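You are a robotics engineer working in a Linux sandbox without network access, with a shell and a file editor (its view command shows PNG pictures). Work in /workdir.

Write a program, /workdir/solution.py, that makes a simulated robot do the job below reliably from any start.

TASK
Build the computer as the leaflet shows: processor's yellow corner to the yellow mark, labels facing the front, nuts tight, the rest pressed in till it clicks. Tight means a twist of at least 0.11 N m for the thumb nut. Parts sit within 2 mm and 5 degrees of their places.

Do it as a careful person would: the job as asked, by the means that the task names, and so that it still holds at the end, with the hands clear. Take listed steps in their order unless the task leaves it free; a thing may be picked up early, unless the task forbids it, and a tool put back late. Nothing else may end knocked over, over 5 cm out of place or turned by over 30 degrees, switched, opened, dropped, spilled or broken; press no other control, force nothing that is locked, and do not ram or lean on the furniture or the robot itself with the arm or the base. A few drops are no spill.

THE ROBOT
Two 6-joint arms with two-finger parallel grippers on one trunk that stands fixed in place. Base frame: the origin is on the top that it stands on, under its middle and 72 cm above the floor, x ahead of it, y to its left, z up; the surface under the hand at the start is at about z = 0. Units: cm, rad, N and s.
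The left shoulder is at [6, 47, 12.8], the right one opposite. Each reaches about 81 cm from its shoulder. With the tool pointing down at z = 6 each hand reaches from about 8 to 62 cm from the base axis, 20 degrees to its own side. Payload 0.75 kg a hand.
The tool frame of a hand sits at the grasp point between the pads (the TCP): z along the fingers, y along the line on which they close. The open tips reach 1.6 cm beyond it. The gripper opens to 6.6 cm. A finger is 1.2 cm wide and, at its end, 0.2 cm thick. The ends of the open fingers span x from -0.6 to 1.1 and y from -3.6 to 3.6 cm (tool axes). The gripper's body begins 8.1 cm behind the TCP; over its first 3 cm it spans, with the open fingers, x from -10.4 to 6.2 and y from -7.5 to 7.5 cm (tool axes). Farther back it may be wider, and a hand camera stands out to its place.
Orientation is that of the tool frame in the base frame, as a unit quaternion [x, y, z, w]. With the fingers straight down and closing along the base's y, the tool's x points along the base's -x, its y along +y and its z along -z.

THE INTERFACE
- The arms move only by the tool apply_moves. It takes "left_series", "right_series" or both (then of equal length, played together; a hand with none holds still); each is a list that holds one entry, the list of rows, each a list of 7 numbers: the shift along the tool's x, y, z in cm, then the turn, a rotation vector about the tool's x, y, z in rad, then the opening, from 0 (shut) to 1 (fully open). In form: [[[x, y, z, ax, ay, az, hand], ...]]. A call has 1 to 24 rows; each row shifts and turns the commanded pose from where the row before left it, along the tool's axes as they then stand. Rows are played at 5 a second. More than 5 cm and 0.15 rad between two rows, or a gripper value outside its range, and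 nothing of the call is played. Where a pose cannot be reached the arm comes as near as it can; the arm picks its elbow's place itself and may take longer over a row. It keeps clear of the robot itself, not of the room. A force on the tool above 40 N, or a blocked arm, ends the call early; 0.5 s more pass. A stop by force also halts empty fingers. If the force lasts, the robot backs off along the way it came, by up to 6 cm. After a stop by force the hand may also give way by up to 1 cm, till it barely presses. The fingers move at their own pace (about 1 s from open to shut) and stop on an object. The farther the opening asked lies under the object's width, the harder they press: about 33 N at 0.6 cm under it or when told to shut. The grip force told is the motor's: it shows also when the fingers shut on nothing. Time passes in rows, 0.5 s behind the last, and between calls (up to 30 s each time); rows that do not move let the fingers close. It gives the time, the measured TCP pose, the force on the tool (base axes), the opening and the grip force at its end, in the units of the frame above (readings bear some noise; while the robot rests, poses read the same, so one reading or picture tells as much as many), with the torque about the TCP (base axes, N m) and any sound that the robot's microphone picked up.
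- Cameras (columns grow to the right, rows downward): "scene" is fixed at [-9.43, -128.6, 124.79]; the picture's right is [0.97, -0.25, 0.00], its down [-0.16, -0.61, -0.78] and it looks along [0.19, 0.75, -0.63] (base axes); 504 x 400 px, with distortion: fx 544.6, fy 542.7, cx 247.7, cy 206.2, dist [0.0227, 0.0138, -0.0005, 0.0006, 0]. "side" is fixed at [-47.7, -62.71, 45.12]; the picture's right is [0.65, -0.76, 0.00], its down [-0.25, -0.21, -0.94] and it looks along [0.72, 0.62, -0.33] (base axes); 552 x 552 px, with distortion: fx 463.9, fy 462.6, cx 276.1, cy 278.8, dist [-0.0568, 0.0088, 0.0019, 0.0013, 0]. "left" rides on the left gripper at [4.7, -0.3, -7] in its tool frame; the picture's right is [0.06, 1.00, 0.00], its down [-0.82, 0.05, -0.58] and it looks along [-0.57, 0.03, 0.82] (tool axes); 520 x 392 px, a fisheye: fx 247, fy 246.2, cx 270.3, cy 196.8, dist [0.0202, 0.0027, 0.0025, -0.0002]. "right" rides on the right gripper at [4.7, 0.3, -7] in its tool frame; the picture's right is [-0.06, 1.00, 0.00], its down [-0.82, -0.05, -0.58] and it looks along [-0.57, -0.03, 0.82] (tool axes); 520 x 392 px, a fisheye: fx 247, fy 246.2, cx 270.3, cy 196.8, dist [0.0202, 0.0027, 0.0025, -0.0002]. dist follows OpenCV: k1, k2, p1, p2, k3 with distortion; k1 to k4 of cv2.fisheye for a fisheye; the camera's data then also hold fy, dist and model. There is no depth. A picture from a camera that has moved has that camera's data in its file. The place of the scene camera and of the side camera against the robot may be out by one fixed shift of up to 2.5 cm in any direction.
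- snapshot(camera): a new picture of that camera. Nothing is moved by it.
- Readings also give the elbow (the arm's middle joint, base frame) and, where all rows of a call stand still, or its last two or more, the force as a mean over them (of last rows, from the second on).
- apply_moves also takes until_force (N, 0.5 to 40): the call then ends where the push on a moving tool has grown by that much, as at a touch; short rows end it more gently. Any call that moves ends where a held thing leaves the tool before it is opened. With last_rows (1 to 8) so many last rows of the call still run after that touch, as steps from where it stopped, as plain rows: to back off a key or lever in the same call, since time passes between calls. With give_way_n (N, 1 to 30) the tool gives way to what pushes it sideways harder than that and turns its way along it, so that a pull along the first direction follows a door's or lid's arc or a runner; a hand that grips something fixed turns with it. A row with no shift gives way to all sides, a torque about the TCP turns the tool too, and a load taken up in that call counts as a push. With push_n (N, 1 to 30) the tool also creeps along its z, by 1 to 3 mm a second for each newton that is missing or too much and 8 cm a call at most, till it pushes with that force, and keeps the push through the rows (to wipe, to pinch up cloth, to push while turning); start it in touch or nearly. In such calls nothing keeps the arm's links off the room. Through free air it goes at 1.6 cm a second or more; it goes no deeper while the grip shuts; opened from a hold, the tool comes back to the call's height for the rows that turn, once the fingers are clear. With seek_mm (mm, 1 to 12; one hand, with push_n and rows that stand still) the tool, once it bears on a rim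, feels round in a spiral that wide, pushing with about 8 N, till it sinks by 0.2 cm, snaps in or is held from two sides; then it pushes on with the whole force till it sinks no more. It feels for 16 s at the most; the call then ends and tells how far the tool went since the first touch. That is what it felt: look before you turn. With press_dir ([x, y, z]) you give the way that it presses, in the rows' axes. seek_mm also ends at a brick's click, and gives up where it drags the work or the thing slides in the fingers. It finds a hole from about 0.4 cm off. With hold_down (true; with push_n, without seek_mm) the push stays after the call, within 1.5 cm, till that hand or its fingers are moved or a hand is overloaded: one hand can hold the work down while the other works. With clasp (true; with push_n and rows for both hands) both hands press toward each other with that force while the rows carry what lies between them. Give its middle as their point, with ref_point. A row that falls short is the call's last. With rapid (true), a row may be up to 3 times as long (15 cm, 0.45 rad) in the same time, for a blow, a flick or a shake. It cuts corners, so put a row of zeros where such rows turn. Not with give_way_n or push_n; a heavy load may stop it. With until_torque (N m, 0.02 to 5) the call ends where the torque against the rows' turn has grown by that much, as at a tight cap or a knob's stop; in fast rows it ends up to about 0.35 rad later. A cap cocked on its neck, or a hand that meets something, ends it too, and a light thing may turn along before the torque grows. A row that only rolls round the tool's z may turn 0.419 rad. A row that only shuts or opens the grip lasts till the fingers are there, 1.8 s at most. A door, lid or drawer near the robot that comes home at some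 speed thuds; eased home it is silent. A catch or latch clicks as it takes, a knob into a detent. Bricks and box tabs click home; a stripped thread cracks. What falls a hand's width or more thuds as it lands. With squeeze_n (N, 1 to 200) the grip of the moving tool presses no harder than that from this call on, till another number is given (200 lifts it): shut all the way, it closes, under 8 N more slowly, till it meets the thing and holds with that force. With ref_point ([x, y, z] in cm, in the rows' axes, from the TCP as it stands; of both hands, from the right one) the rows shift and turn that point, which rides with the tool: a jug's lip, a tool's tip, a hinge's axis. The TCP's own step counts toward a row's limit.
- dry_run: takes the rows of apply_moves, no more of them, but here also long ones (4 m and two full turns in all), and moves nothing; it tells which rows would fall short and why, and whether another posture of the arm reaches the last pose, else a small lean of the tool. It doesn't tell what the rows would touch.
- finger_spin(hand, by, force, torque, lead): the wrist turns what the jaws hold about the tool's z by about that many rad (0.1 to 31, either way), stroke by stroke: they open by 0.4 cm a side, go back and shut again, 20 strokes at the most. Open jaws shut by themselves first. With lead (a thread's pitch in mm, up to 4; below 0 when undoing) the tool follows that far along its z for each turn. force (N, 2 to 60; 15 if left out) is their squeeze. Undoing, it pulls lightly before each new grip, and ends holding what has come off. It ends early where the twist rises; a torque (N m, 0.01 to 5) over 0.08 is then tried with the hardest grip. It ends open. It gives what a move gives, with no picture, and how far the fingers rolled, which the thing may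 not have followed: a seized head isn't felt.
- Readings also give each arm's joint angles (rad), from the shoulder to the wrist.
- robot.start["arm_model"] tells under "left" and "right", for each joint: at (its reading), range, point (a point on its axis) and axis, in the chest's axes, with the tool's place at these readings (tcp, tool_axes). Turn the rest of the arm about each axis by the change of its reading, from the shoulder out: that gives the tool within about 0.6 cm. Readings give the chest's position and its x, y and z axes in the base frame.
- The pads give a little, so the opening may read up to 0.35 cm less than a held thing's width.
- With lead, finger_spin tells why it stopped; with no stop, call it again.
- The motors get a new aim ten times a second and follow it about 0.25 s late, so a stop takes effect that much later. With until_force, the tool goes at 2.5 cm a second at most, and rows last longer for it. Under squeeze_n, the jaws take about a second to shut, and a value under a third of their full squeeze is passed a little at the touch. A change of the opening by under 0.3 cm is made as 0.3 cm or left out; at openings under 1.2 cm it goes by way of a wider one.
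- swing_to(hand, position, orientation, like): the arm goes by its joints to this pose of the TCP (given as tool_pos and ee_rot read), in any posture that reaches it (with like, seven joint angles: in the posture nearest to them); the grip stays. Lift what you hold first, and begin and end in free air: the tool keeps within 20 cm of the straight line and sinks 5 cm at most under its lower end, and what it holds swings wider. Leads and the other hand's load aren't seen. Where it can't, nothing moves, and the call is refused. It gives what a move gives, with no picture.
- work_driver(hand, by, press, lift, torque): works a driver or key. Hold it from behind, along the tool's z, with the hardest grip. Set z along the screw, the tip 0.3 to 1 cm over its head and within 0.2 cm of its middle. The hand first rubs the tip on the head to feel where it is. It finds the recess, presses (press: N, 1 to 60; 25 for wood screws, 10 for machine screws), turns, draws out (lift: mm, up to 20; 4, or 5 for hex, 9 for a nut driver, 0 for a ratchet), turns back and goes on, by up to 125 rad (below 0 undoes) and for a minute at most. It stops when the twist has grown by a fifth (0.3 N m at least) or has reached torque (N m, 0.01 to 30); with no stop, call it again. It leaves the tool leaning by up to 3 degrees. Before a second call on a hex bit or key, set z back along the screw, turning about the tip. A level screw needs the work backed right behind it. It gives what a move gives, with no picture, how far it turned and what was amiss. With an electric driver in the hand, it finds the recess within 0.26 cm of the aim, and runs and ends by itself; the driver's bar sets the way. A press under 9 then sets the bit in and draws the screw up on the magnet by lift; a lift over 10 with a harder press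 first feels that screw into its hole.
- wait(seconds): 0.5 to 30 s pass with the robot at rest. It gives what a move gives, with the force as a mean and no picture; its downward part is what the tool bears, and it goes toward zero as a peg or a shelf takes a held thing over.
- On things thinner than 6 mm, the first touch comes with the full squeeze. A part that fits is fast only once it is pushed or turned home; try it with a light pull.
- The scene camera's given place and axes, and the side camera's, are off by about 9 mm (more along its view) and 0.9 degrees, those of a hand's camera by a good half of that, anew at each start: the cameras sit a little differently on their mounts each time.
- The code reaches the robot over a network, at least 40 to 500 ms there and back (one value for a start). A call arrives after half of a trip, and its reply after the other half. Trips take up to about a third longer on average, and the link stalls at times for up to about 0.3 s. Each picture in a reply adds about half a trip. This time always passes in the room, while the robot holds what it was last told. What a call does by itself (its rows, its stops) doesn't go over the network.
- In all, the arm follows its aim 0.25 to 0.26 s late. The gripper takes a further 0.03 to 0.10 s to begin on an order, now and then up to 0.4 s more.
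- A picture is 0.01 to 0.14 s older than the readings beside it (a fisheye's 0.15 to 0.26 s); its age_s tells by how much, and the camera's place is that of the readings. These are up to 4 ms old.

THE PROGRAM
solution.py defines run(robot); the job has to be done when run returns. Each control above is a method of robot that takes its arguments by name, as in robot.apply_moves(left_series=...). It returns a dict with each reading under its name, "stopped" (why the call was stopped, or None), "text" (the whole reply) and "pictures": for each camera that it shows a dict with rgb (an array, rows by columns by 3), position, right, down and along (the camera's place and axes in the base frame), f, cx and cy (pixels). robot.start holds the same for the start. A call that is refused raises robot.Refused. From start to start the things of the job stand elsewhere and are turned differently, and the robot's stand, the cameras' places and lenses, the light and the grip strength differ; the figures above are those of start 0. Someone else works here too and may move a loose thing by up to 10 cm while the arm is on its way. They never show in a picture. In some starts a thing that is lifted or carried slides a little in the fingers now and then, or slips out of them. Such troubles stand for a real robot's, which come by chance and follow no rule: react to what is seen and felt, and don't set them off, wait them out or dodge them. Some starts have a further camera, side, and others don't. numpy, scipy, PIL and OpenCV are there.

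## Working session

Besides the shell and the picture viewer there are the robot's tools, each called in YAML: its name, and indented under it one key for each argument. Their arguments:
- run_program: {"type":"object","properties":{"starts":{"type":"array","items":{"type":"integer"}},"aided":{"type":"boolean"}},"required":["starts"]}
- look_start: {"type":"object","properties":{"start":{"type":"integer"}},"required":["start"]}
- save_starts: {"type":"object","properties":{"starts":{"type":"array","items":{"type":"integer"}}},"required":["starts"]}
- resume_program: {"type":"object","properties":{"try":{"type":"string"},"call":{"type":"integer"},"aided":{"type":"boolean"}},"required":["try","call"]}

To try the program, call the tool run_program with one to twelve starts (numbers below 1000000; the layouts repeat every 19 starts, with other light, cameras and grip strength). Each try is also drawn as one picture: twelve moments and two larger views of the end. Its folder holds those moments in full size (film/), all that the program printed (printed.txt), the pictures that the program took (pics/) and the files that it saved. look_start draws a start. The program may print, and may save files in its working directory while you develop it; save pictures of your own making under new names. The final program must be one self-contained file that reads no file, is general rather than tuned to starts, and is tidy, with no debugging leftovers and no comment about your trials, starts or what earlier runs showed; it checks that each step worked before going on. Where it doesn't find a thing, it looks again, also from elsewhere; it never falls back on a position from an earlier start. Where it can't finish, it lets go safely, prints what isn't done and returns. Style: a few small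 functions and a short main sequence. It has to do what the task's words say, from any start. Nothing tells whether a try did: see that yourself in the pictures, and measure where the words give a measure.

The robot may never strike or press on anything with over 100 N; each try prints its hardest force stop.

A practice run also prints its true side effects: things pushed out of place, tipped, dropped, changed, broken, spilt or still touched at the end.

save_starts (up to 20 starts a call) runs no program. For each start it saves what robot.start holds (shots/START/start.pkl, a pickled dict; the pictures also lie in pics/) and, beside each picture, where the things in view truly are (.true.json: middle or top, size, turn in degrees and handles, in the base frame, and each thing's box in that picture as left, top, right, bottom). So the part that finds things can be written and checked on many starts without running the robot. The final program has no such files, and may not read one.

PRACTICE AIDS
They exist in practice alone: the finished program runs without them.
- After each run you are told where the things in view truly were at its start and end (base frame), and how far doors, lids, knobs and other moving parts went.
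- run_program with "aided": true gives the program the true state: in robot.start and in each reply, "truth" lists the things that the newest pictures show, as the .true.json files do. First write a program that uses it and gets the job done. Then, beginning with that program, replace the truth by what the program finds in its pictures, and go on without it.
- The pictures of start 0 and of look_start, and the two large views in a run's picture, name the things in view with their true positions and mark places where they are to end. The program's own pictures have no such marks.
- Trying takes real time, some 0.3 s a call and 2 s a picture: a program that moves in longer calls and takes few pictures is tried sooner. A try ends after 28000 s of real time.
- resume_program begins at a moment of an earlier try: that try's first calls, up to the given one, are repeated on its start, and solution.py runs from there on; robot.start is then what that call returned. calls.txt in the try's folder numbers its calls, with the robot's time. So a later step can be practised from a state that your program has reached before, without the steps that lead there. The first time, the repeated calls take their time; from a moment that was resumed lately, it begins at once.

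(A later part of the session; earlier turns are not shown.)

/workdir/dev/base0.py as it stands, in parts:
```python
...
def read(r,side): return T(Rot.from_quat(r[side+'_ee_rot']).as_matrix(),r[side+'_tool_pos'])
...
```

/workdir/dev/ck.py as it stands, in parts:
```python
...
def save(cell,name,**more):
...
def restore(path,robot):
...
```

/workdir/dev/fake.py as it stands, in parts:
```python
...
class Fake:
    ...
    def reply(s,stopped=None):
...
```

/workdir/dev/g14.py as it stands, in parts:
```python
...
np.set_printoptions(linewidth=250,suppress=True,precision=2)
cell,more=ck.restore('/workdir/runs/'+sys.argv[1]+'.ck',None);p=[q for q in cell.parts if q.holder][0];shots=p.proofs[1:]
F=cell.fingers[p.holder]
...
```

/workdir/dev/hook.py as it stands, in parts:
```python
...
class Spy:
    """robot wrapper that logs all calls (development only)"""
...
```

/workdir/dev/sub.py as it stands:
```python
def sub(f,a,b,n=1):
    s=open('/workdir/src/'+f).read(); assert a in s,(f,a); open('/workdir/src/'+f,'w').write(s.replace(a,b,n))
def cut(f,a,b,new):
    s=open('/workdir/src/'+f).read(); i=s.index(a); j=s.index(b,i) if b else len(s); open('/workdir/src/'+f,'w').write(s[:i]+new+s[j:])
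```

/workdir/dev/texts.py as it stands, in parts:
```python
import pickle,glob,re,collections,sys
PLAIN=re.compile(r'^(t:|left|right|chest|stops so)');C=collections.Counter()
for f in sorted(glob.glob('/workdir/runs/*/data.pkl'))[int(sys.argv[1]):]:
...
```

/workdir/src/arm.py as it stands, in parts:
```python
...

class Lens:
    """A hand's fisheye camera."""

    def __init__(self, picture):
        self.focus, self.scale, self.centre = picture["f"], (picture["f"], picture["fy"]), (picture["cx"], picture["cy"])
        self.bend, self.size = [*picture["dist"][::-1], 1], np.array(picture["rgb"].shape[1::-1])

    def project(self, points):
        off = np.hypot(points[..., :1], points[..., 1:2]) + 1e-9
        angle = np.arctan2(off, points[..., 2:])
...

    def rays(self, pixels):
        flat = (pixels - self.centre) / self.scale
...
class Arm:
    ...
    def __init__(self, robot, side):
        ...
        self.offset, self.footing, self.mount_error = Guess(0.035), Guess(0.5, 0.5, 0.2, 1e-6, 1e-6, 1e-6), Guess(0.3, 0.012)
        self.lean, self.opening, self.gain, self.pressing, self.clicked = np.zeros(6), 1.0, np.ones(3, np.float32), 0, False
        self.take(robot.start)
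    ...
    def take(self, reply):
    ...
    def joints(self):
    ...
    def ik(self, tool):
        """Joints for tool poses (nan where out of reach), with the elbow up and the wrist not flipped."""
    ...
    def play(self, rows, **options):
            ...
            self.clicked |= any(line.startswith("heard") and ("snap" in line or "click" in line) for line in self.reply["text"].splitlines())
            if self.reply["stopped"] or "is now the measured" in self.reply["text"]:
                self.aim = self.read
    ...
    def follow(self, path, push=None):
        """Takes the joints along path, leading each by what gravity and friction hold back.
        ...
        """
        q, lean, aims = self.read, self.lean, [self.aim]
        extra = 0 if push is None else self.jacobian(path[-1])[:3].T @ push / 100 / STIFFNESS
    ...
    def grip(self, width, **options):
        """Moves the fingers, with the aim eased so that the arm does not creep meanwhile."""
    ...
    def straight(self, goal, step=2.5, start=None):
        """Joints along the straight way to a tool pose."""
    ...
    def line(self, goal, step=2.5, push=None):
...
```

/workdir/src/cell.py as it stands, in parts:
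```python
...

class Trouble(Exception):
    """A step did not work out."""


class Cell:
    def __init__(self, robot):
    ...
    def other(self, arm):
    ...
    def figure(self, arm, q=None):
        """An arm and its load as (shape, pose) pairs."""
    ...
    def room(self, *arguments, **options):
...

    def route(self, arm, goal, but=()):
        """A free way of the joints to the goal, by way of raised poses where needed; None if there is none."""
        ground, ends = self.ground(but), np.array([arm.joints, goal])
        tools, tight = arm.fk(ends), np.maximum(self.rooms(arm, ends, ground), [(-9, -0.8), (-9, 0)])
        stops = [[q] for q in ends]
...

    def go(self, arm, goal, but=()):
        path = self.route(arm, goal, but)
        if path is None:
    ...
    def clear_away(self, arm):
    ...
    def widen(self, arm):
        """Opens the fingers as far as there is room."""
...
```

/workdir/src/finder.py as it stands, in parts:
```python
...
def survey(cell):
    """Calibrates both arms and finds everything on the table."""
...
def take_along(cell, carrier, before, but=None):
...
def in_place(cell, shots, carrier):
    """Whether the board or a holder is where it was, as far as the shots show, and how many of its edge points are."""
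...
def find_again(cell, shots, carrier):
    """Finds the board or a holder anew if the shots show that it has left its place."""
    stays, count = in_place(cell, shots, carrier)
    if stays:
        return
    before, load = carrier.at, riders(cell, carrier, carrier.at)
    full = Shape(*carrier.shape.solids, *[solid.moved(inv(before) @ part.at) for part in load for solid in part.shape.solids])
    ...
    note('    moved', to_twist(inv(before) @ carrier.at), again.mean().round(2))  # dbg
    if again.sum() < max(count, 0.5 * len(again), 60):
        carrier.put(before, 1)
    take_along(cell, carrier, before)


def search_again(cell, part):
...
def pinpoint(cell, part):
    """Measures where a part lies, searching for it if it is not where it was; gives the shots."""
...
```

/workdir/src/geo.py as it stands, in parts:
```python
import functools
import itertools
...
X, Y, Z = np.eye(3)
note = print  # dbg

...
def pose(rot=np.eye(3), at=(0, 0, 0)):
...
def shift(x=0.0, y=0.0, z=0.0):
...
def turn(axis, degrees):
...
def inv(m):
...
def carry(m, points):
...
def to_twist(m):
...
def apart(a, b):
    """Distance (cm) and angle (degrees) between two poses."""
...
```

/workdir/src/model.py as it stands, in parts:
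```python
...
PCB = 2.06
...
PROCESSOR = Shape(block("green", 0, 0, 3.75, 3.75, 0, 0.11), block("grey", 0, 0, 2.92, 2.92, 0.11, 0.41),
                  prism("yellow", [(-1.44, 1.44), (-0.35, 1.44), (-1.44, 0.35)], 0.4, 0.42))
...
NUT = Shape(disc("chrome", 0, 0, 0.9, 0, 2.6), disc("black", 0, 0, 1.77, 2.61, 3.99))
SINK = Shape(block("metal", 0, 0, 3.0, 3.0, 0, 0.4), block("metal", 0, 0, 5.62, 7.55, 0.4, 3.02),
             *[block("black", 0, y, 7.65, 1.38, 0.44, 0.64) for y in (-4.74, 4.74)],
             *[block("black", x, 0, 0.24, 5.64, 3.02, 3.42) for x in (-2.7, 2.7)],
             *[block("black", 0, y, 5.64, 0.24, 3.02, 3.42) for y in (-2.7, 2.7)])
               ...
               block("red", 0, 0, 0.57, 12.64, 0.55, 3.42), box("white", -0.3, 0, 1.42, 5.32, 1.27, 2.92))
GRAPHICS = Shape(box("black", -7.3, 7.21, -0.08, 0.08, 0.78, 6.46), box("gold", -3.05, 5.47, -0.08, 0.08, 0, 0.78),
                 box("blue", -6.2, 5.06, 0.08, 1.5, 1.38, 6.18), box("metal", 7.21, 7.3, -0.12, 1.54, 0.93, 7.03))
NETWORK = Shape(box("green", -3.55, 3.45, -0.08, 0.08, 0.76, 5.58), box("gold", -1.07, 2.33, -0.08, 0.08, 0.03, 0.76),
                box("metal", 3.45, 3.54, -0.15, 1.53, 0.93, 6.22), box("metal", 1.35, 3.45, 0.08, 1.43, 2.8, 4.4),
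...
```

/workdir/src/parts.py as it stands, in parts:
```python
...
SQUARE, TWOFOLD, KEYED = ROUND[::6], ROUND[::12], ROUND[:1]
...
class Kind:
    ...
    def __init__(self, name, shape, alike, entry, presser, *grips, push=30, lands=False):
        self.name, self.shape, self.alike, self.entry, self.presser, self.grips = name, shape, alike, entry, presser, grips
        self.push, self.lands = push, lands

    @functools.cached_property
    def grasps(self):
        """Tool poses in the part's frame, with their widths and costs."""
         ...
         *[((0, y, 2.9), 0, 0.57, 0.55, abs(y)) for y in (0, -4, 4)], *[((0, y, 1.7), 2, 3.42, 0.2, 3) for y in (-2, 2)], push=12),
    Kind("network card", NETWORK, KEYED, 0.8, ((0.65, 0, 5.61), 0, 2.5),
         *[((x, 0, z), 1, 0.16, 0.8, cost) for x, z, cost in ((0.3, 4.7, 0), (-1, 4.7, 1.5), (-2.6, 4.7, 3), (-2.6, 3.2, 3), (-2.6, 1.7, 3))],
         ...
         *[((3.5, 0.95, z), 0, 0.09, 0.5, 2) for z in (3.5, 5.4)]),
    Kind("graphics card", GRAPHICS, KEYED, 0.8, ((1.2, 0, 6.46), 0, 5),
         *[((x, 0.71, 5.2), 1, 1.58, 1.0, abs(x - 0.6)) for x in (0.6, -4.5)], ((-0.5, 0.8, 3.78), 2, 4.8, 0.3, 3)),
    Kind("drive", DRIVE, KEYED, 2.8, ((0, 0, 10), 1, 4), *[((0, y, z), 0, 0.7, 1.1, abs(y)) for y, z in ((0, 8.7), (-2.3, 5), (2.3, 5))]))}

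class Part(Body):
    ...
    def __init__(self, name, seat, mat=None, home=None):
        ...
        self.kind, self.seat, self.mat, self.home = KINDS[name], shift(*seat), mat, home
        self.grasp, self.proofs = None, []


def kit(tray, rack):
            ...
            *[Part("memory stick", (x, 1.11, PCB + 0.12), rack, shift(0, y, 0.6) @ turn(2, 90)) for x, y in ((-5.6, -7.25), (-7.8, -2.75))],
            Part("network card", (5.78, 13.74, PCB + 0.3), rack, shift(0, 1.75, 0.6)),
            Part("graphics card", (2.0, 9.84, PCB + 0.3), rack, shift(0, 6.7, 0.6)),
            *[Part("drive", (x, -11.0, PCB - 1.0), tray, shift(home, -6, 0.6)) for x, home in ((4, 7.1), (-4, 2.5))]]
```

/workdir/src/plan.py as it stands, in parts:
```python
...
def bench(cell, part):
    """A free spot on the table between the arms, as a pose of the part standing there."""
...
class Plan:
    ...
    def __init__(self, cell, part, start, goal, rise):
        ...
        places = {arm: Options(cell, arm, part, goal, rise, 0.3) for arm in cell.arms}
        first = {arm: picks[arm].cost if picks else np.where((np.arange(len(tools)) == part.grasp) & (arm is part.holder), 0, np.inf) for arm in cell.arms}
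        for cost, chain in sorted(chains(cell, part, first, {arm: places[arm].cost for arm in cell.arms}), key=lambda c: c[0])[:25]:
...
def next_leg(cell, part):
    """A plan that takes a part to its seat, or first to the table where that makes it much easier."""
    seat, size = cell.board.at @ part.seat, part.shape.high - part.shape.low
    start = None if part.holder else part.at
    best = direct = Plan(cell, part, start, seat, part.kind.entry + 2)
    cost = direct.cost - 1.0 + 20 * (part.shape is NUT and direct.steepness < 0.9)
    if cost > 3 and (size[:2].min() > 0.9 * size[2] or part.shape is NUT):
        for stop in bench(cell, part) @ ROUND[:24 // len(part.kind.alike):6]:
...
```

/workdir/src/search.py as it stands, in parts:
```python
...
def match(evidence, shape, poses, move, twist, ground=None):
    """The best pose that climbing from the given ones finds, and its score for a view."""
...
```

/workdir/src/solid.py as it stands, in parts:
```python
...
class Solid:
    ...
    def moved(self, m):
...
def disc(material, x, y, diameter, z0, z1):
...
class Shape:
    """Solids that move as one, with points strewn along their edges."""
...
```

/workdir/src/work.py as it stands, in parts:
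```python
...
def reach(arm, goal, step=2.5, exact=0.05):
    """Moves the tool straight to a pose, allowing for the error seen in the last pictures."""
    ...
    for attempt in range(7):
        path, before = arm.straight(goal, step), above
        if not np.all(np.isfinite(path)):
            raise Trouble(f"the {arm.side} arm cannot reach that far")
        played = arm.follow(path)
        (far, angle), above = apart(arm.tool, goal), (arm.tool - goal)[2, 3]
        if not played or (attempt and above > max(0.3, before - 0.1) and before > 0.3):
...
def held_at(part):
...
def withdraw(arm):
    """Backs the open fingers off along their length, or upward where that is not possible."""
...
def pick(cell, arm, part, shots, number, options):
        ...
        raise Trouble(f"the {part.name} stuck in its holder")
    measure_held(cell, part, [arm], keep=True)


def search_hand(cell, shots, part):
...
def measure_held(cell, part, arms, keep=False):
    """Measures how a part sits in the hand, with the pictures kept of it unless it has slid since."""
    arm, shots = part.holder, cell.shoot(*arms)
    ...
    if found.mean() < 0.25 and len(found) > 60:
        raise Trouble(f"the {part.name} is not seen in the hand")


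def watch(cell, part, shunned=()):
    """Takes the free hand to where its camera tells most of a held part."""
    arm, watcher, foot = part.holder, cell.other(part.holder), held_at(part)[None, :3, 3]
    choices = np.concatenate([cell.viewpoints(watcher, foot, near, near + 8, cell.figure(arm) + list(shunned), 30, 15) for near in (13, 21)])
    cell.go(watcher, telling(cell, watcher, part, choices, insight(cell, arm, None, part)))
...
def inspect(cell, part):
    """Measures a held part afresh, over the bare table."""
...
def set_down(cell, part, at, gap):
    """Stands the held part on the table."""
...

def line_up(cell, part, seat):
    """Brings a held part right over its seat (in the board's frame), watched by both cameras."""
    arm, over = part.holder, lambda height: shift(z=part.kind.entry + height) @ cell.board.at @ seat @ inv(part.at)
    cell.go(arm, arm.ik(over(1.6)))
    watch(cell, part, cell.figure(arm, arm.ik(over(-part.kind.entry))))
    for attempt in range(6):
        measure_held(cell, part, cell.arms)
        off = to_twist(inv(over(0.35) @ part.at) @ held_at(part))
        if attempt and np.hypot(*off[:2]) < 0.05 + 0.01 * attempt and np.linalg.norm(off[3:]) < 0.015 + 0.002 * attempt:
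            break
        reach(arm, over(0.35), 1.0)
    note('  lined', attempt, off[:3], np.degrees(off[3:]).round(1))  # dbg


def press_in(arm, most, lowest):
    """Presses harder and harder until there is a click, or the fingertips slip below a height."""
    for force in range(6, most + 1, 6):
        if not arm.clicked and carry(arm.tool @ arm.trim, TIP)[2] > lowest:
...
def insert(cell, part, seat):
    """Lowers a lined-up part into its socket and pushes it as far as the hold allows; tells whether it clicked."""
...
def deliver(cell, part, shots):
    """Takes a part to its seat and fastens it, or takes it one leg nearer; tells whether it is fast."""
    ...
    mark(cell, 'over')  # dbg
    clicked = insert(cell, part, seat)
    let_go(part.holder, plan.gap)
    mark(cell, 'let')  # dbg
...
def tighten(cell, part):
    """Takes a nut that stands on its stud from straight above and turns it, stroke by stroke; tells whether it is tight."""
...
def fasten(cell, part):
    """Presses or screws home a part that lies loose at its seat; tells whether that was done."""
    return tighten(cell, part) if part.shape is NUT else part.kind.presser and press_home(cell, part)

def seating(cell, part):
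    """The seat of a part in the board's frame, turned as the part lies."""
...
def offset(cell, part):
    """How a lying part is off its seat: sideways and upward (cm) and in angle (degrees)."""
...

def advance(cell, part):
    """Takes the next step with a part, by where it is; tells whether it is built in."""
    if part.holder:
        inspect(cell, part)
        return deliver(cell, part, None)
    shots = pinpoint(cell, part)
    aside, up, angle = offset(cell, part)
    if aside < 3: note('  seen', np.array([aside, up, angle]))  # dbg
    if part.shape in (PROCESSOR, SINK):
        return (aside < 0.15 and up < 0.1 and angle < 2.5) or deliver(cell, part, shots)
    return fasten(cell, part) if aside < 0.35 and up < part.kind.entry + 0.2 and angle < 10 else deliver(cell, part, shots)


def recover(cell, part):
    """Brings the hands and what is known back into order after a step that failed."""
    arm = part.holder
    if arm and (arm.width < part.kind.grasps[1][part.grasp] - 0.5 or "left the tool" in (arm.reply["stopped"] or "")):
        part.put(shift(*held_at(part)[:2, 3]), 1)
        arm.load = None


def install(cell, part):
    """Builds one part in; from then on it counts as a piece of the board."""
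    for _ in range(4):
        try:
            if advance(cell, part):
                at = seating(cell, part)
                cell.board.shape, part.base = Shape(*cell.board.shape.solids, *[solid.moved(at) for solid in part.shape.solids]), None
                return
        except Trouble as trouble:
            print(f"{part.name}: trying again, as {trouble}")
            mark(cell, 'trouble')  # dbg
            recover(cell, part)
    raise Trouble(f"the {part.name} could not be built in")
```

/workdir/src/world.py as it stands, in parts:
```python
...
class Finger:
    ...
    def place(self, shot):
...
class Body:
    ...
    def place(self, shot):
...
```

View /workdir/tmp/m.png

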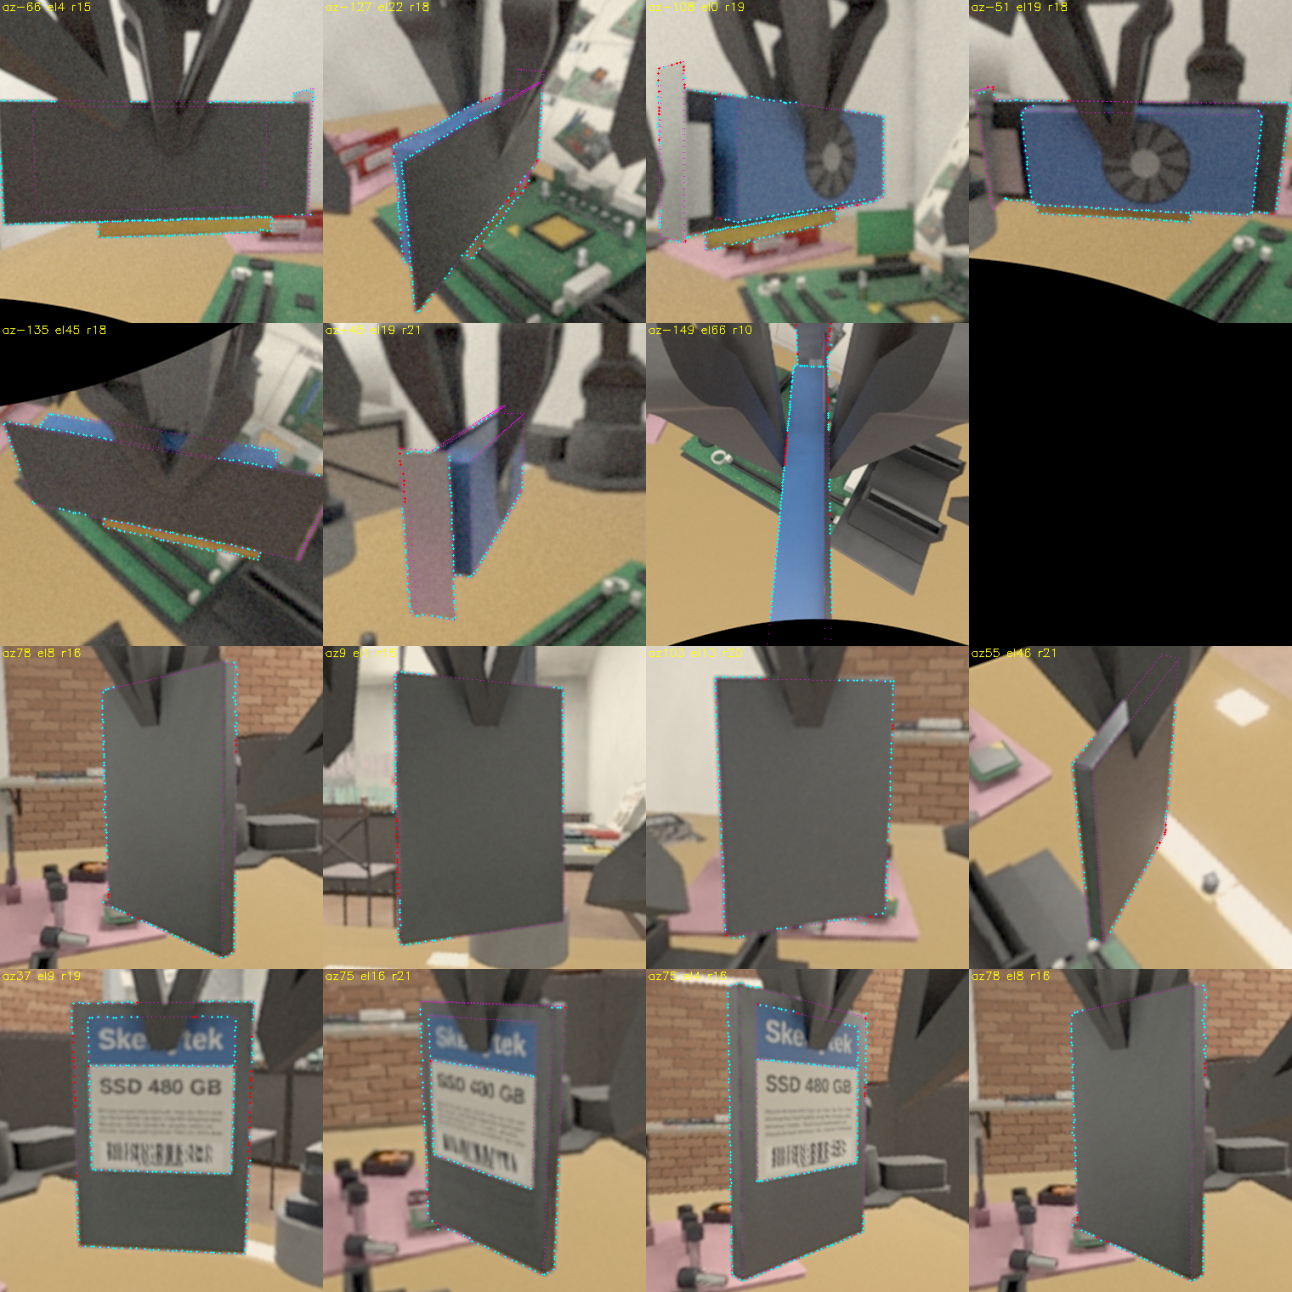

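```bash
cd /workdir/dev; cat > e.py <<'EOF'
from sub import *
cut('model.py','GRAPHICS = ','NETWORK = ','''GRAPHICS = Shape(box("black", -7.3, 7.21, -0.08, 0.08, 0.78, 6.42), box("gold", -3.08, 5.43, -0.08, 0.08, 0.02, 0.78),
                 box("blue", -5.87, 5.04, 0.08, 1.5, 1.35, 6.17), box("metal", 7.21, 7.3, -0.15, 1.53, 0.92, 7.03),
                 disc("black", -0.45, -3.75, 3.9, 1.4, 1.52).moved(turn(0, -90)), box("metal", 5.9, 7.21, 0.08, 0.7, 1.8, 5.0))
''')
sub('parts.py','(x, -11.0, PCB - 1.0)','(x, -11.0, PCB - 0.46)')
sub('parts.py','DRIVE, KEYED, 2.8,','DRIVE, KEYED, 2.25,')
sub('parts.py','PCB + 0.3), rack','PCB + 0.33), rack',2)
sub('parts.py','(0.65, 0, 5.61)','(0.65, 0, 5.58)')
sub('parts.py','(1.2, 0, 6.46)','(1.2, 0, 6.42)')
EOF
python e.py; python g14.py 037_start14/orbit12 8
```

```text
0 black x -7.31..7.41 y -0.09..0.07 z 0.80..6.40 c 0.05,-0.01 n731
1 gold x -3.06..5.43 y -0.09..0.05 z 0.03..0.75 c 1.18,-0.02 n246
2 blue x -5.84..5.05 y 0.07..1.51 z 1.32..6.16 c -0.39,0.79 n1044
3 metal x 7.24..7.29 y -0.19..1.50 z 0.90..7.06 c 7.27,0.65 n167
4 black x -2.92..1.31 y 1.41?..1.57 z 1.63..5.84 c -0.81,1.49 n85
n 2541 found 0.90 mad 0.18
```

```bash
cd /workdir; cat src/survey.py src/search.py
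```

```text
from cell import *


# ---------------------------------------------------------------- calibrating on the board and surveying the table

def furnish(cell, board):
    cell.desk.put(board, 1e-3)


def known(cell, but=()):
    return [body for body in cell.bodies if body.base is not None and body is not cell.haze and body not in but]


def sight_board(cell, shot):
    """Finds the board in a shot of an arm not yet calibrated; gives its pose as that camera has it, or None."""
    evidence = [(Evidence(shot, [(DESK, shift(34, 0, -5))] + staged(shot, [])), 30)]
    x, y, yaw = np.mgrid[20:46:1.5, -16:21:1.5, -0.3:0.31:0.1].reshape(3, -1)
    at = climb(evidence, BOARD, pose(rot(2, yaw), np.c_[x, y, 0 * x]), 1.0, 0.05)
    total, area = support(evidence, BOARD, at[None])
    return at if total > 2 * area > 300 else None


def align(cell, shot, at):
    """Corrects a shot's stance by the board, which it seems to see at the given pose."""
    stance = shot.stances[shot.side]
    tool, spread = stance.tool()[0], stance.error.spread
    stance.error.value, stance.error.spread = to_twist(inv(tool) @ cell.board.at @ inv(at) @ tool), Guess(5, 0.2).spread
    found = hits(fit([shot], known(cell), [cell.board], [stance.error], (16, 11, 7, 4, 3), lambda body: 5))
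    stance.error.spread = spread
    return found.mean() > 0.55 and len(found) > 150


def calibrate(cell, shots, marks, reaches=(4, 3)):
    """Fits both arms' offsets and the marks' poses to the shots."""
    guesses = [guess for arm in cell.arms for guess in (arm.offset, arm.footing, arm.mount_error)]
    measured = marks + [finger for arm in cell.arms for finger in cell.fingers[arm]]
    return fit(shots, known(cell), measured, guesses + [body.error for body in marks] + stance_errors(shots), reaches, lambda body: 6)


def board_shots(cell, arm, shots):
    """Looks at the board from poses that differ in every joint, calibrating as it goes."""
    cell.clear_away(cell.other(arm))
    used = []
    for attempt in range(14):
        centre = cell.board.at if used or cell.board.base is not None else shift(31, 2) @ shift(*RANDOM.normal(size=2) * 2 * attempt)
        choices = cell.viewpoints(arm, carry(centre, [(0, 3, 2)]), *((17, 28) if used else (30, 34)), None, lowest=35 if used else 55)
        points = carry(centre, BOARD.skin[0][BOARD.skin[1][:, 2] > 0])
        share = np.array([cell.in_sight(arm, q, points, [])[0].mean() for q in choices])
        fresh = np.abs((choices[:, None] - (used or [arm.joints])) * (3, 2, 2, 1.5, 1.5, 0.8)).sum(-1).min(1)
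        shot = cell.look_from(arm, cell.reachable(arm, choices, np.minimum(share, 0.7) * 12 + (fresh if used else -0.2 * fresh)))
        at = cell.board.at if len(used) > 1 else sight_board(cell, shot)
        if at is not None and cell.board.base is None:
            cell.board.put(shift(*at[:2, 3]) @ turn(2, heading(at)), 5, 5, 0.03, 0.001, 0.001, 0.2)
            furnish(cell, cell.board.at)
        if at is not None and align(cell, shot, at):
            used.append(arm.joints)
            shots.append(shot)
            calibrate(cell, shots, [cell.board], (4,))
            furnish(cell, cell.board.at)
        elif not shots:
            cell.board.base = None
        if len(used) == 5:
            return
    raise Trouble("the board was not found")


def table_shots(cell, arm, region, count, near=24, far=32):
    """Pictures that between them show the points of a region, from more than one side if they can."""
    placed = cell.lying([cell.haze]) + cell.figure(cell.other(arm))
    choices = cell.viewpoints(arm, region, near, far, None, 110, 50)
    worth = []
    for q in choices:
        seen, sight = cell.in_sight(arm, q, region, placed)
        worth.append(seen * np.clip((50 - np.linalg.norm(sight, axis=1)) / 15, 0, 1) * (unit(sight)[:, 2] < -0.5))
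    worth, have, shots = np.array(worth), np.zeros(len(region)), []
    for _ in range(count):
        merits = (0.4 ** have - 0.4 ** (have + worth)).sum(1)
        shots.append(cell.look_from(arm, cell.reachable(arm, choices, merits * (1 - 0.04 * np.abs(choices - arm.joints).max(1)))))
        have += worth[np.abs(choices - arm.joints).sum(1).argmin()]
    return shots


def half_table(arm):
    region = np.stack(np.meshgrid(np.arange(3, 66, 4.0), np.arange(-2, 57, 4.0) * np.sign(arm.root[1]), 1.5), -1).reshape(-1, 3)
    return region[np.linalg.norm((region - arm.root)[:, :2], axis=1) > 12]
from world import *


# ---------------------------------------------------------------- finding a shape by its colours

CUBE = pose(Rotation.create_group("O").as_matrix())
RANDOM = np.random.default_rng(1)


class Evidence:
    """How much better each material explains each pixel of a shot than the things already known do."""

    def __init__(self, shot, placed):
        self.shot, self.camera = shot, shot.camera()[0]
        tones = tone(cv2.resize(shot.rgb, None, fx=0.5, fy=0.5, interpolation=cv2.INTER_AREA))
        pixels = np.stack(np.mgrid[:tones.shape[0], :tones.shape[1]][::-1], -1) * 2 + 0.5
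        self.rays = shot.lens.rays(pixels).reshape(-1, 3) @ self.camera[:3, :3].T
        self.misfits = np.stack([misfit(tones, m) for m in INDEX.values()])
        self.misfits = np.minimum(self.misfits, self.misfits[0] + 0.5) * ~shot.glare[::2, ::2]
        self.distance, self.material = np.where(shot.lens.inside(pixels), np.inf, -1), np.zeros(pixels.shape[:2], int)
        self.add(placed)

    def add(self, placed):
        distance, material = (a.reshape(self.distance.shape) for a in trace(placed, self.camera[:3, 3], self.rays))
        self.material = np.where(distance < self.distance, material, self.material)
        self.distance = np.minimum(distance, self.distance)
        known = self.misfits.copy()
        known[[INDEX["unknown"], INDEX["backdrop"]]] = self.misfits.min(0)
        around = [np.roll(self.material, step, (0, 1)) for step in ((0, 0), (1, 1), (-1, 1), (1, -1), (-1, -1))]
        self.gains = np.clip(np.take_along_axis(known, np.array(around), 0).min(0) - self.misfits, -1.7, 3)

    def at(self, points):
        """Row and column of points (camera frame), and whether nothing known hides them."""
        column, row = np.moveaxis(self.shot.lens.project(points) / 2 + 0.25, -1, 0).astype(int)
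        row, column = row.clip(0, self.distance.shape[0] - 1), column.clip(0, self.distance.shape[1] - 1)
        return row, column, np.sqrt(np.einsum("...i,...i", points, points)) < self.distance[row, column] + 0.4


def support(evidence, shape, poses):
    """For each pose, the evidence summed over the surface in view, and that surface (cm2 at the views' ranges)."""
    points, normals, materials = shape.skin
    total = area = np.zeros(len(poses))
    for view, far in evidence:
        m = inv(view.camera) @ poses
        there = carry(m, points).astype(np.float32)
        row, column, seen = view.at(there)
        facing = (inv(m)[:, :3, 3] @ normals.T - (points * normals).sum(1)).clip(0) * seen * far ** 2 * np.einsum("...i,...i", there, there) ** -1.5
        total, area = total + (facing * view.gains[materials, row, column]).sum(1), area + facing.sum(1)
    return total, area


def jiggled(shape, poses, move, twist):
    """Random poses near the given ones; twist is a spread of angles, or one for each base axis."""
    size = np.exp(RANDOM.uniform(-1.5, 0.5, (2, len(poses), 1)))
    turns = Rotation.from_rotvec(RANDOM.normal(size=(len(poses), 3)) * twist * size[0]).as_matrix()
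    middles = carry(poses, shape.middle[None])[:, 0] + RANDOM.normal(size=(len(poses), 3)) * (1, 1, 0.5) * move * size[1]
    return pose(turns @ poses[:, :3, :3], middles) @ shift(*-shape.middle)


def rested(shape, poses, ground):
    """The poses lowered or raised till they rest on the ground: mostly on the table or a mat, else on anything."""
    points = carry(poses, shape.hull_points)
    floor = np.minimum(ground.height(points), np.where(RANDOM.random((len(poses), 1)) < 0.7, 0.6, 9))
    return pose(at=np.outer((floor - points[..., 2]).max(1), Z)) @ poses


def climb(evidence, shape, poses, move, twist, ground=None, rounds=9):
    """Improves the poses by random trials, dropping the weak ones; gives the best."""
    scores = support(evidence, shape, poses)[0]
    for done in np.linspace(0, 1, rounds):
        keep = np.argsort(-scores)[:int(20 - 17 * done)]
        trials = jiggled(shape, np.repeat(poses[keep], 120 // len(keep), 0), move * 0.25 ** done, np.multiply(twist, 0.25 ** done))
        trials = rested(shape, trials, ground) if ground else trials
        trials = np.concatenate([poses[keep, None], trials.reshape(len(keep), -1, 4, 4)], 1)
        scores = support(evidence, shape, trials.reshape(-1, 4, 4))[0].reshape(len(keep), -1)
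        poses, scores = trials[np.arange(len(keep)), scores.argmax(1)], scores.max(1)
    return poses[scores.argmax()]


def seeing(evidence, point, count=4):
    """The nearest views in which a point is in sight, with their ranges."""
    found = []
    for view in evidence:
        there = carry(inv(view.camera), point + np.r_[np.eye(3), -np.eye(3)[:2]])
        found.append((view, np.linalg.norm(there.mean(0)), view.at(there)[2].mean()))
    return [(view, far) for view, far, share in sorted(found, key=lambda f: f[1] / (f[2] + 1e-6))[:count] if share]


def seeds(evidence, shape, ground, count):
    """Places where the colours of a shape show and nothing known explains them."""
    step = float(np.clip(np.median(shape.high - shape.low) / 5, 0.3, 1.5))
    grid = np.stack(np.meshgrid(np.arange(-3, 70, step), np.arange(-58, 62, step), 0, indexing="ij"), -1)[:, :, 0]
    grid[..., 2] = ground.height(grid) + np.clip((shape.high - shape.low).min() / 2, 0.2, 1.5)
    materials, total, views = np.unique(shape.skin[2]), 0, 0.7
    share = np.bincount(shape.skin[2], np.linalg.norm(shape.skin[1], axis=1))[materials]
    for view in evidence:
        there = carry(inv(view.camera), grid.reshape(-1, 3)).reshape(grid.shape)
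        row, column, seen = view.at(there)
        seen = seen * (np.linalg.norm(there, axis=-1) < 60) * (grid[..., 2] < 8)
        gains = view.gains[materials[share > 0.15 * share.sum()]].max(0)
        total, views = total + seen * gains[row, column].clip(-1), views + seen
    inner, outer = (cv2.GaussianBlur(total / views, (0, 0), np.median(shape.high - shape.low) / step * wide) for wide in (0.28, 0.9))
    heat, found = (inner - 0.7 * outer) * np.where(ground.height(grid) < 0.7, 1, 0.5) * (inner > -0.3), []
    while len(found) < count and heat.max() > 0.05:
        found.append(grid[np.unravel_index(heat.argmax(), heat.shape)])
        heat[np.linalg.norm((grid - found[-1])[..., :2], axis=-1) < np.linalg.norm(shape.high - shape.low) * 0.5] = 0
    return found


def scattered(shape, point, ground, lies, count=500):
    """Random poses of a shape that rests about a point on one of the ways it may lie."""
    poses = pose(rot(2, RANDOM.uniform(0, 2 * np.pi, count))) @ lies[RANDOM.integers(len(lies), size=count)] @ shift(*-shape.middle)
    poses[:, :3, 3] += point + RANDOM.normal(size=(count, 3)) * np.linalg.norm(shape.high - shape.low) / 8
    return rested(shape, poses, ground)


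def match(evidence, shape, poses, move, twist, ground=None):
    """The best pose that climbing from the given ones finds, and its score for a view."""
    evidence = seeing(evidence, np.median(carry(poses, shape.middle[None])[:, 0], 0))
    best = climb(evidence, shape, poses, move, twist, ground)
    if ground:
        size = shape.high - shape.low
        alike = CUBE[np.abs(np.abs(CUBE[:, :3, :3]) @ size - size).max(1) < 0.35 * size.max()]
        flips = best @ shift(*shape.middle) @ alike @ shift(*-shape.middle)
        best = climb(evidence, shape, np.concatenate([flips, rested(shape, flips, ground)]), move / 2, np.add(twist, 0.1) / 2)
    return best, support(evidence, shape, best[None])[0][0] / (len(evidence) + 0.7)
```

```bash
cd /workdir/dev; cat > e.py <<'EOF'
from sub import *
sub('model.py','disc("black", -0.45, -3.75, 3.9, 1.4, 1.52)','disc("black", -0.8, -3.75, 4.2, 1.4, 1.53)')
sub('geo.py',"note = print  # dbg","note = lambda *a, **k: print(*a, **k, file=open('log.txt', 'a'))  # dbg")
sub('cell.py','''class Trouble(Exception):
    """A step did not work out."""


''','')
sub('arm.py','class Lens:','''class Trouble(Exception):
    """A step did not work out."""


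class Lens:''')
sub('arm.py','''        q, lean, aims = self.read''','''        if not np.all(np.isfinite(path)):
            raise Trouble(f"the {self.side} arm cannot reach that far")
        q, lean, aims = self.read''')
sub('work.py','''        path, before = arm.straight(goal, step), above
        if not np.all(np.isfinite(path)):
            raise Trouble(f"the {arm.side} arm cannot reach that far")
        played = arm.follow(path)
''','''        played, before = arm.line(goal, step), above
''')
sub('cell.py','''        ground, ends = self.ground(but), np.array([arm.joints, goal])
''','''        if not np.all(np.isfinite(goal)):
            return None
        ground, ends = self.ground(), np.array([arm.joints, goal])
''')
sub('cell.py','def route(self, arm, goal, but=())','def route(self, arm, goal)')
sub('cell.py','def go(self, arm, goal, but=())','def go(self, arm, goal)')
sub('cell.py','self.route(arm, goal, but)','self.route(arm, goal)',2)
sub('finder.py','''    """Finds the board or a holder anew if the shots show that it has left its place."""
    stays, count = in_place(cell, shots, carrier)
    if stays:
        return
''','''    """Finds the board or a holder anew if the shots show that it has left its place; tells whether it has."""
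    stays, count = in_place(cell, shots, carrier)
    if stays:
        return False
''')
sub('finder.py','''    if again.sum() < max(count, 0.5 * len(again), 60):
        carrier.put(before, 1)
    take_along(cell, carrier, before)
''','''    if again.sum() < max(count, 0.5 * len(again), 60):
        carrier.put(before, 1)
    take_along(cell, carrier, before)
    return apart(before, carrier.at)[0] > 0.5
''')
cut('work.py','def line_up(','def press_in(','''def line_up(cell, part, seat):
    """Brings a held part right over its seat (in the board's frame), watched by both cameras."""
    arm, over = part.holder, lambda height: shift(z=part.kind.entry + height) @ cell.board.at @ seat @ inv(part.at)
    cell.go(arm, arm.ik(over(1.6)))
    watch(cell, part, cell.figure(arm, arm.ik(over(-part.kind.entry))))
    for attempt in range(6):
        shots = measure_held(cell, part, cell.arms)
        if not attempt and find_again(cell, shots, cell.board):
            raise Trouble("the board has been moved")
        off = to_twist(inv(over(0.35) @ part.at) @ held_at(part))
        if attempt and np.hypot(*off[:2]) < 0.05 + 0.01 * attempt and np.linalg.norm(off[3:]) < 0.015 + 0.002 * attempt:
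            break
        reach(arm, over(0.35), 1.0)
    note('  lined', attempt, off[:3], np.degrees(off[3:]).round(1))  # dbg


''')
sub('work.py','''        raise Trouble(f"the {part.name} is not seen in the hand")
''','''        raise Trouble(f"the {part.name} is not seen in the hand")
    return shots
''')
sub('work.py','''    """Measures how a part sits in the hand, with the pictures kept of it unless it has slid since."""''','''    """Measures how a part sits in the hand, also by the pictures kept of it unless it has slid since; gives the new ones."""''')
sub('work.py','for near in (13, 21)])','for near in (13, 21, 29)])')
# failed grasps
sub('parts.py','''        self.grasp, self.proofs = None, []
''','''        self.grasp, self.proofs, self.tried, self.presses = None, [], [], 0

    def dislikes(self):
        """A cost for each grasp that is like one by which the part was to be taken before."""
        tools = self.kind.grasps[0]
        return sum(1.5 * np.exp(-((tools - tools[number]) ** 2).sum((1, 2))) for number in self.tried)
''')
sub('plan.py','first = {arm: picks[arm].cost if picks else','first = {arm: picks[arm].cost + part.dislikes() if picks else')
sub('work.py','''    cell.clear_away(cell.other(arm))
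    arm.grip(opening)
    cell.go(arm, arm.ik(aim @ shift(z=-3)))''','''    part.tried.append(number)
    cell.clear_away(cell.other(arm))
    arm.grip(opening)
    cell.go(arm, arm.ik(aim @ shift(z=-3)))''')
sub('work.py','''    measure_held(cell, part, [arm], keep=True)

''','''    part.tried.pop()
    measure_held(cell, part, [arm], keep=True)

''')
cut('work.py','def advance(',None,'''def advance(cell, part):
    """Takes the next step with a part, by where it is; tells whether it is built in."""
    if part.holder:
        inspect(cell, part)
        return deliver(cell, part, None)
    shots = pinpoint(cell, part)
    aside, up, angle = offset(cell, part)
    if aside < 3: note('  seen', np.array([aside, up, angle]))  # dbg
    if part.shape in (PROCESSOR, SINK):
        return (aside < 0.15 and up < 0.1 and angle < 2.5) or deliver(cell, part, shots)
    jammed = part.presses > 1 and up > 0.2 and part.shape is not NUT
    return fasten(cell, part) if aside < 0.35 and up < part.kind.entry + 0.2 and angle < 10 and not jammed else deliver(cell, part, shots)


def lay_down(cell, part):
    """Puts a held part on the bare table, turned as it is."""
    at = pose(held_at(part)[:3, :3]) @ shift(*-part.shape.middle)
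    set_down(cell, part, bench(cell, part) @ shift(z=-carry(at, part.shape.corners)[:, 2].min()) @ at, 0.5)


def recover(cell):
    """Notes what has been lost from the hands, and backs them off from what they are close to."""
    for arm in cell.arms:
        part = arm.load
        if part and (arm.lost or arm.width < part.kind.grasps[1][part.grasp] - 0.5):
            part.put(shift(*held_at(part)[:2, 3]), 1)
            arm.load = None
        arm.lost = False
        if cell.room(arm, arm.joints[None], cell.ground()) < 1:
            with contextlib.suppress(Trouble):
                reach(arm, shift(z=2) @ arm.tool @ arm.trim, 1.0, 1) if arm.load else withdraw(arm)


def install(cell, part):
    """Builds one part in; from then on it counts as a piece of the board."""
    for attempt in range(14):
        try:
            if part.holder and attempt % 4 == 3 and part.kind.stands:
                lay_down(cell, part)
            if advance(cell, part):
                at = seating(cell, part)
                cell.board.shape, part.base = Shape(*cell.board.shape.solids, *[solid.moved(at) for solid in part.shape.solids]), None
                return
        except Trouble as trouble:
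            print(f"{part.name}: trying again, as {trouble}")
            note(f"!! {trouble}", [arm.reply['stopped'] for arm in cell.arms]); mark(cell, 'trouble')  # dbg
            recover(cell)
    raise Trouble(f"the {part.name} could not be built in")


def retire(cell):
    """Empties both hands and takes them out of the way."""
    for arm in cell.arms:
        with contextlib.suppress(Trouble):
            if arm.load:
                lay_down(cell, arm.load)
            cell.clear_away(arm)
            cell.widen(arm)


# ---------------------------------------------------------------- the job

def run(robot):
    cell = Cell(robot)
    missing = list(cell.parts)
    try:
        survey(cell)
        while missing:
            install(cell, missing[0])
            missing.pop(0)
        print("All parts are built in.")
    except (Trouble, robot.Refused) as trouble:
        print(f"Stopping, as {trouble}. Not built in: {', '.join(part.name for part in missing)}.")
    retire(cell)
''')
sub('geo.py','import functools','import contextlib\nimport functools')
sub('arm.py','''            if self.reply["stopped"] or''','''            self.lost |= "left the tool" in (self.reply["stopped"] or "")
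            if self.reply["stopped"] or''')
sub('arm.py','''self.pressing, self.clicked = np.zeros(6), 1.0, np.ones(3, np.float32), 0, False''','''self.pressing = np.zeros(6), 1.0, np.ones(3, np.float32), 0
        self.clicked = self.lost = False''')
sub('parts.py','''        self.push, self.lands = push, lands
''','''        self.push, self.lands, size = push, lands, shape.high - shape.low
        self.stands = size[:2].min() > 0.4 * size[2]
''')
sub('plan.py','seat, size = cell.board.at @ part.seat, part.shape.high - part.shape.low\n    start = None if part.holder else part.at','seat, start = cell.board.at @ part.seat, None if part.holder else part.at')
sub('plan.py','if cost > 3 and (size[:2].min() > 0.9 * size[2] or part.shape is NUT):','if cost > 3 and part.kind.stands:')
sub('work.py','''    return tighten(cell, part) if part''','''    part.presses += 1
    return tighten(cell, part) if part''')
sub('work.py','''    clicked = insert(cell, part, seat)
''','''    clicked, part.presses = insert(cell, part, seat), 0
''')
EOF
python e.py; cat > ex.py <<'EOF'
from hook import *
from work import *
import ck,traceback,re,builtins
np.set_printoptions(linewidth=250,suppress=True,precision=2)
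PLAIN=re.compile(r'^(t:|left|right|chest|stops so)')
def extra(text): return ' '.join(l[:400] for l in text.split('\n') if l and not PLAIN.match(l))
CUR=[0];COUNT={}
def MARK(cell,tag):
    name=f'{tag}{CUR[0]}';COUNT[name]=COUNT.get(name,0)+1;name+='abcdefghijklmnopqrstuvwxyz'[COUNT[name]-1].replace('a','')
    note(f'@{name} {len(cell.robot.log)+cell.robot.base}');ck.save(cell,name,last=getattr(cell,'last',None),part=cell.parts[CUR[0]])
builtins.MARK=MARK
def begin(robot,path=None,base=0):
    r=Spy(robot);r.base=base
    if path: 
        cell,more=ck.restore('/workdir/runs/'+path+'.ck',r)
        was=[a.read for a in cell.arms]
        for a in cell.arms: a.take(robot.start);a.clicked=a.lost=False;a.pressing=0
        for p in cell.parts: p.__dict__={**dict(proofs=[],tried=[],presses=0),**p.__dict__}
        print('replay off',[np.abs(a.read-q).max().round(3) for a,q in zip(cell.arms,was)])
    else: cell=Cell(r);more={}
    return r,cell,more
def go(robot,path=None,base=0,ks=range(15),first=None):
    r,cell,more=begin(robot,path,base);t=time.time()
    try:
        if not path: print('unseen',[p.name for p in survey(cell)]);ck.save(cell,'survey')
        if first: first(r,cell,more)
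        for k in ks:
            CUR[0]=k
            try: install(cell,cell.parts[k]);MARK(cell,'in')
            except Trouble as e:
                print('FAILED',k,e);MARK(cell,'end');retire(cell)
                if k in(2,3): break
        retire(cell)
    except Exception: traceback.print_exc(limit=-3,file=sys.stdout);MARK(cell,'end')
    finally: r.save();print('real',round(time.time()-t))
EOF
cat > build.py <<'EOF'
import re,sys
order='geo solid vision model arm world search space parts cell survey finder plan work'.split()
head=open('/workdir/src/head.txt').read();body=[]
for f in order:
    L=[l for l in open(f'/workdir/src/{f}.py').read().split('\n') if not l.endswith('# dbg') and not re.match(r'(from \S+ )?import ',l)]
    body.append('\n'.join(L).strip('\n'))
s=head+'\n'+'\n\n\n'.join(body)+'\n';s=re.sub(r'\n{4,}','\n\n\n',s)
open(sys.argv[1] if len(sys.argv)>1 else '/workdir/solution.py','w').write(s);print(s.count('\n'),'lines')
EOF
cat > ../src/head.txt <<'EOF'
"""Builds the computer that the leaflet shows, with two arms and their hand cameras.

The arms are calibrated on the mainboard, and all things are found by matching their shapes to the pictures.
Each part is then taken, passed on or set upright where its grasp requires that, lined up over its socket
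while the other hand's camera watches, and pressed or screwed home. A step that fails is tried anew.
"""
import contextlib
import functools
import itertools

import cv2
import numpy as np
from scipy.spatial import ConvexHull
from scipy.spatial.transform import Rotation
EOF
python build.py /workdir/tmp/built.py; cd ../tmp; python -c "import built"; python -m pyflakes built.py 2>&1 | head; df -h /workdir | tail -1; du -sh ../runs
cat > ../solution.py <<'EOF'
import sys; sys.path.insert(0,'/workdir/dev')
from ex import *
def run(robot): go(robot)
EOF
```

```text
1966 lines
python3.13: No module named pyflakes
/dev/vda        252G  4.2G   77G   6% /
2.8G	../runs
```

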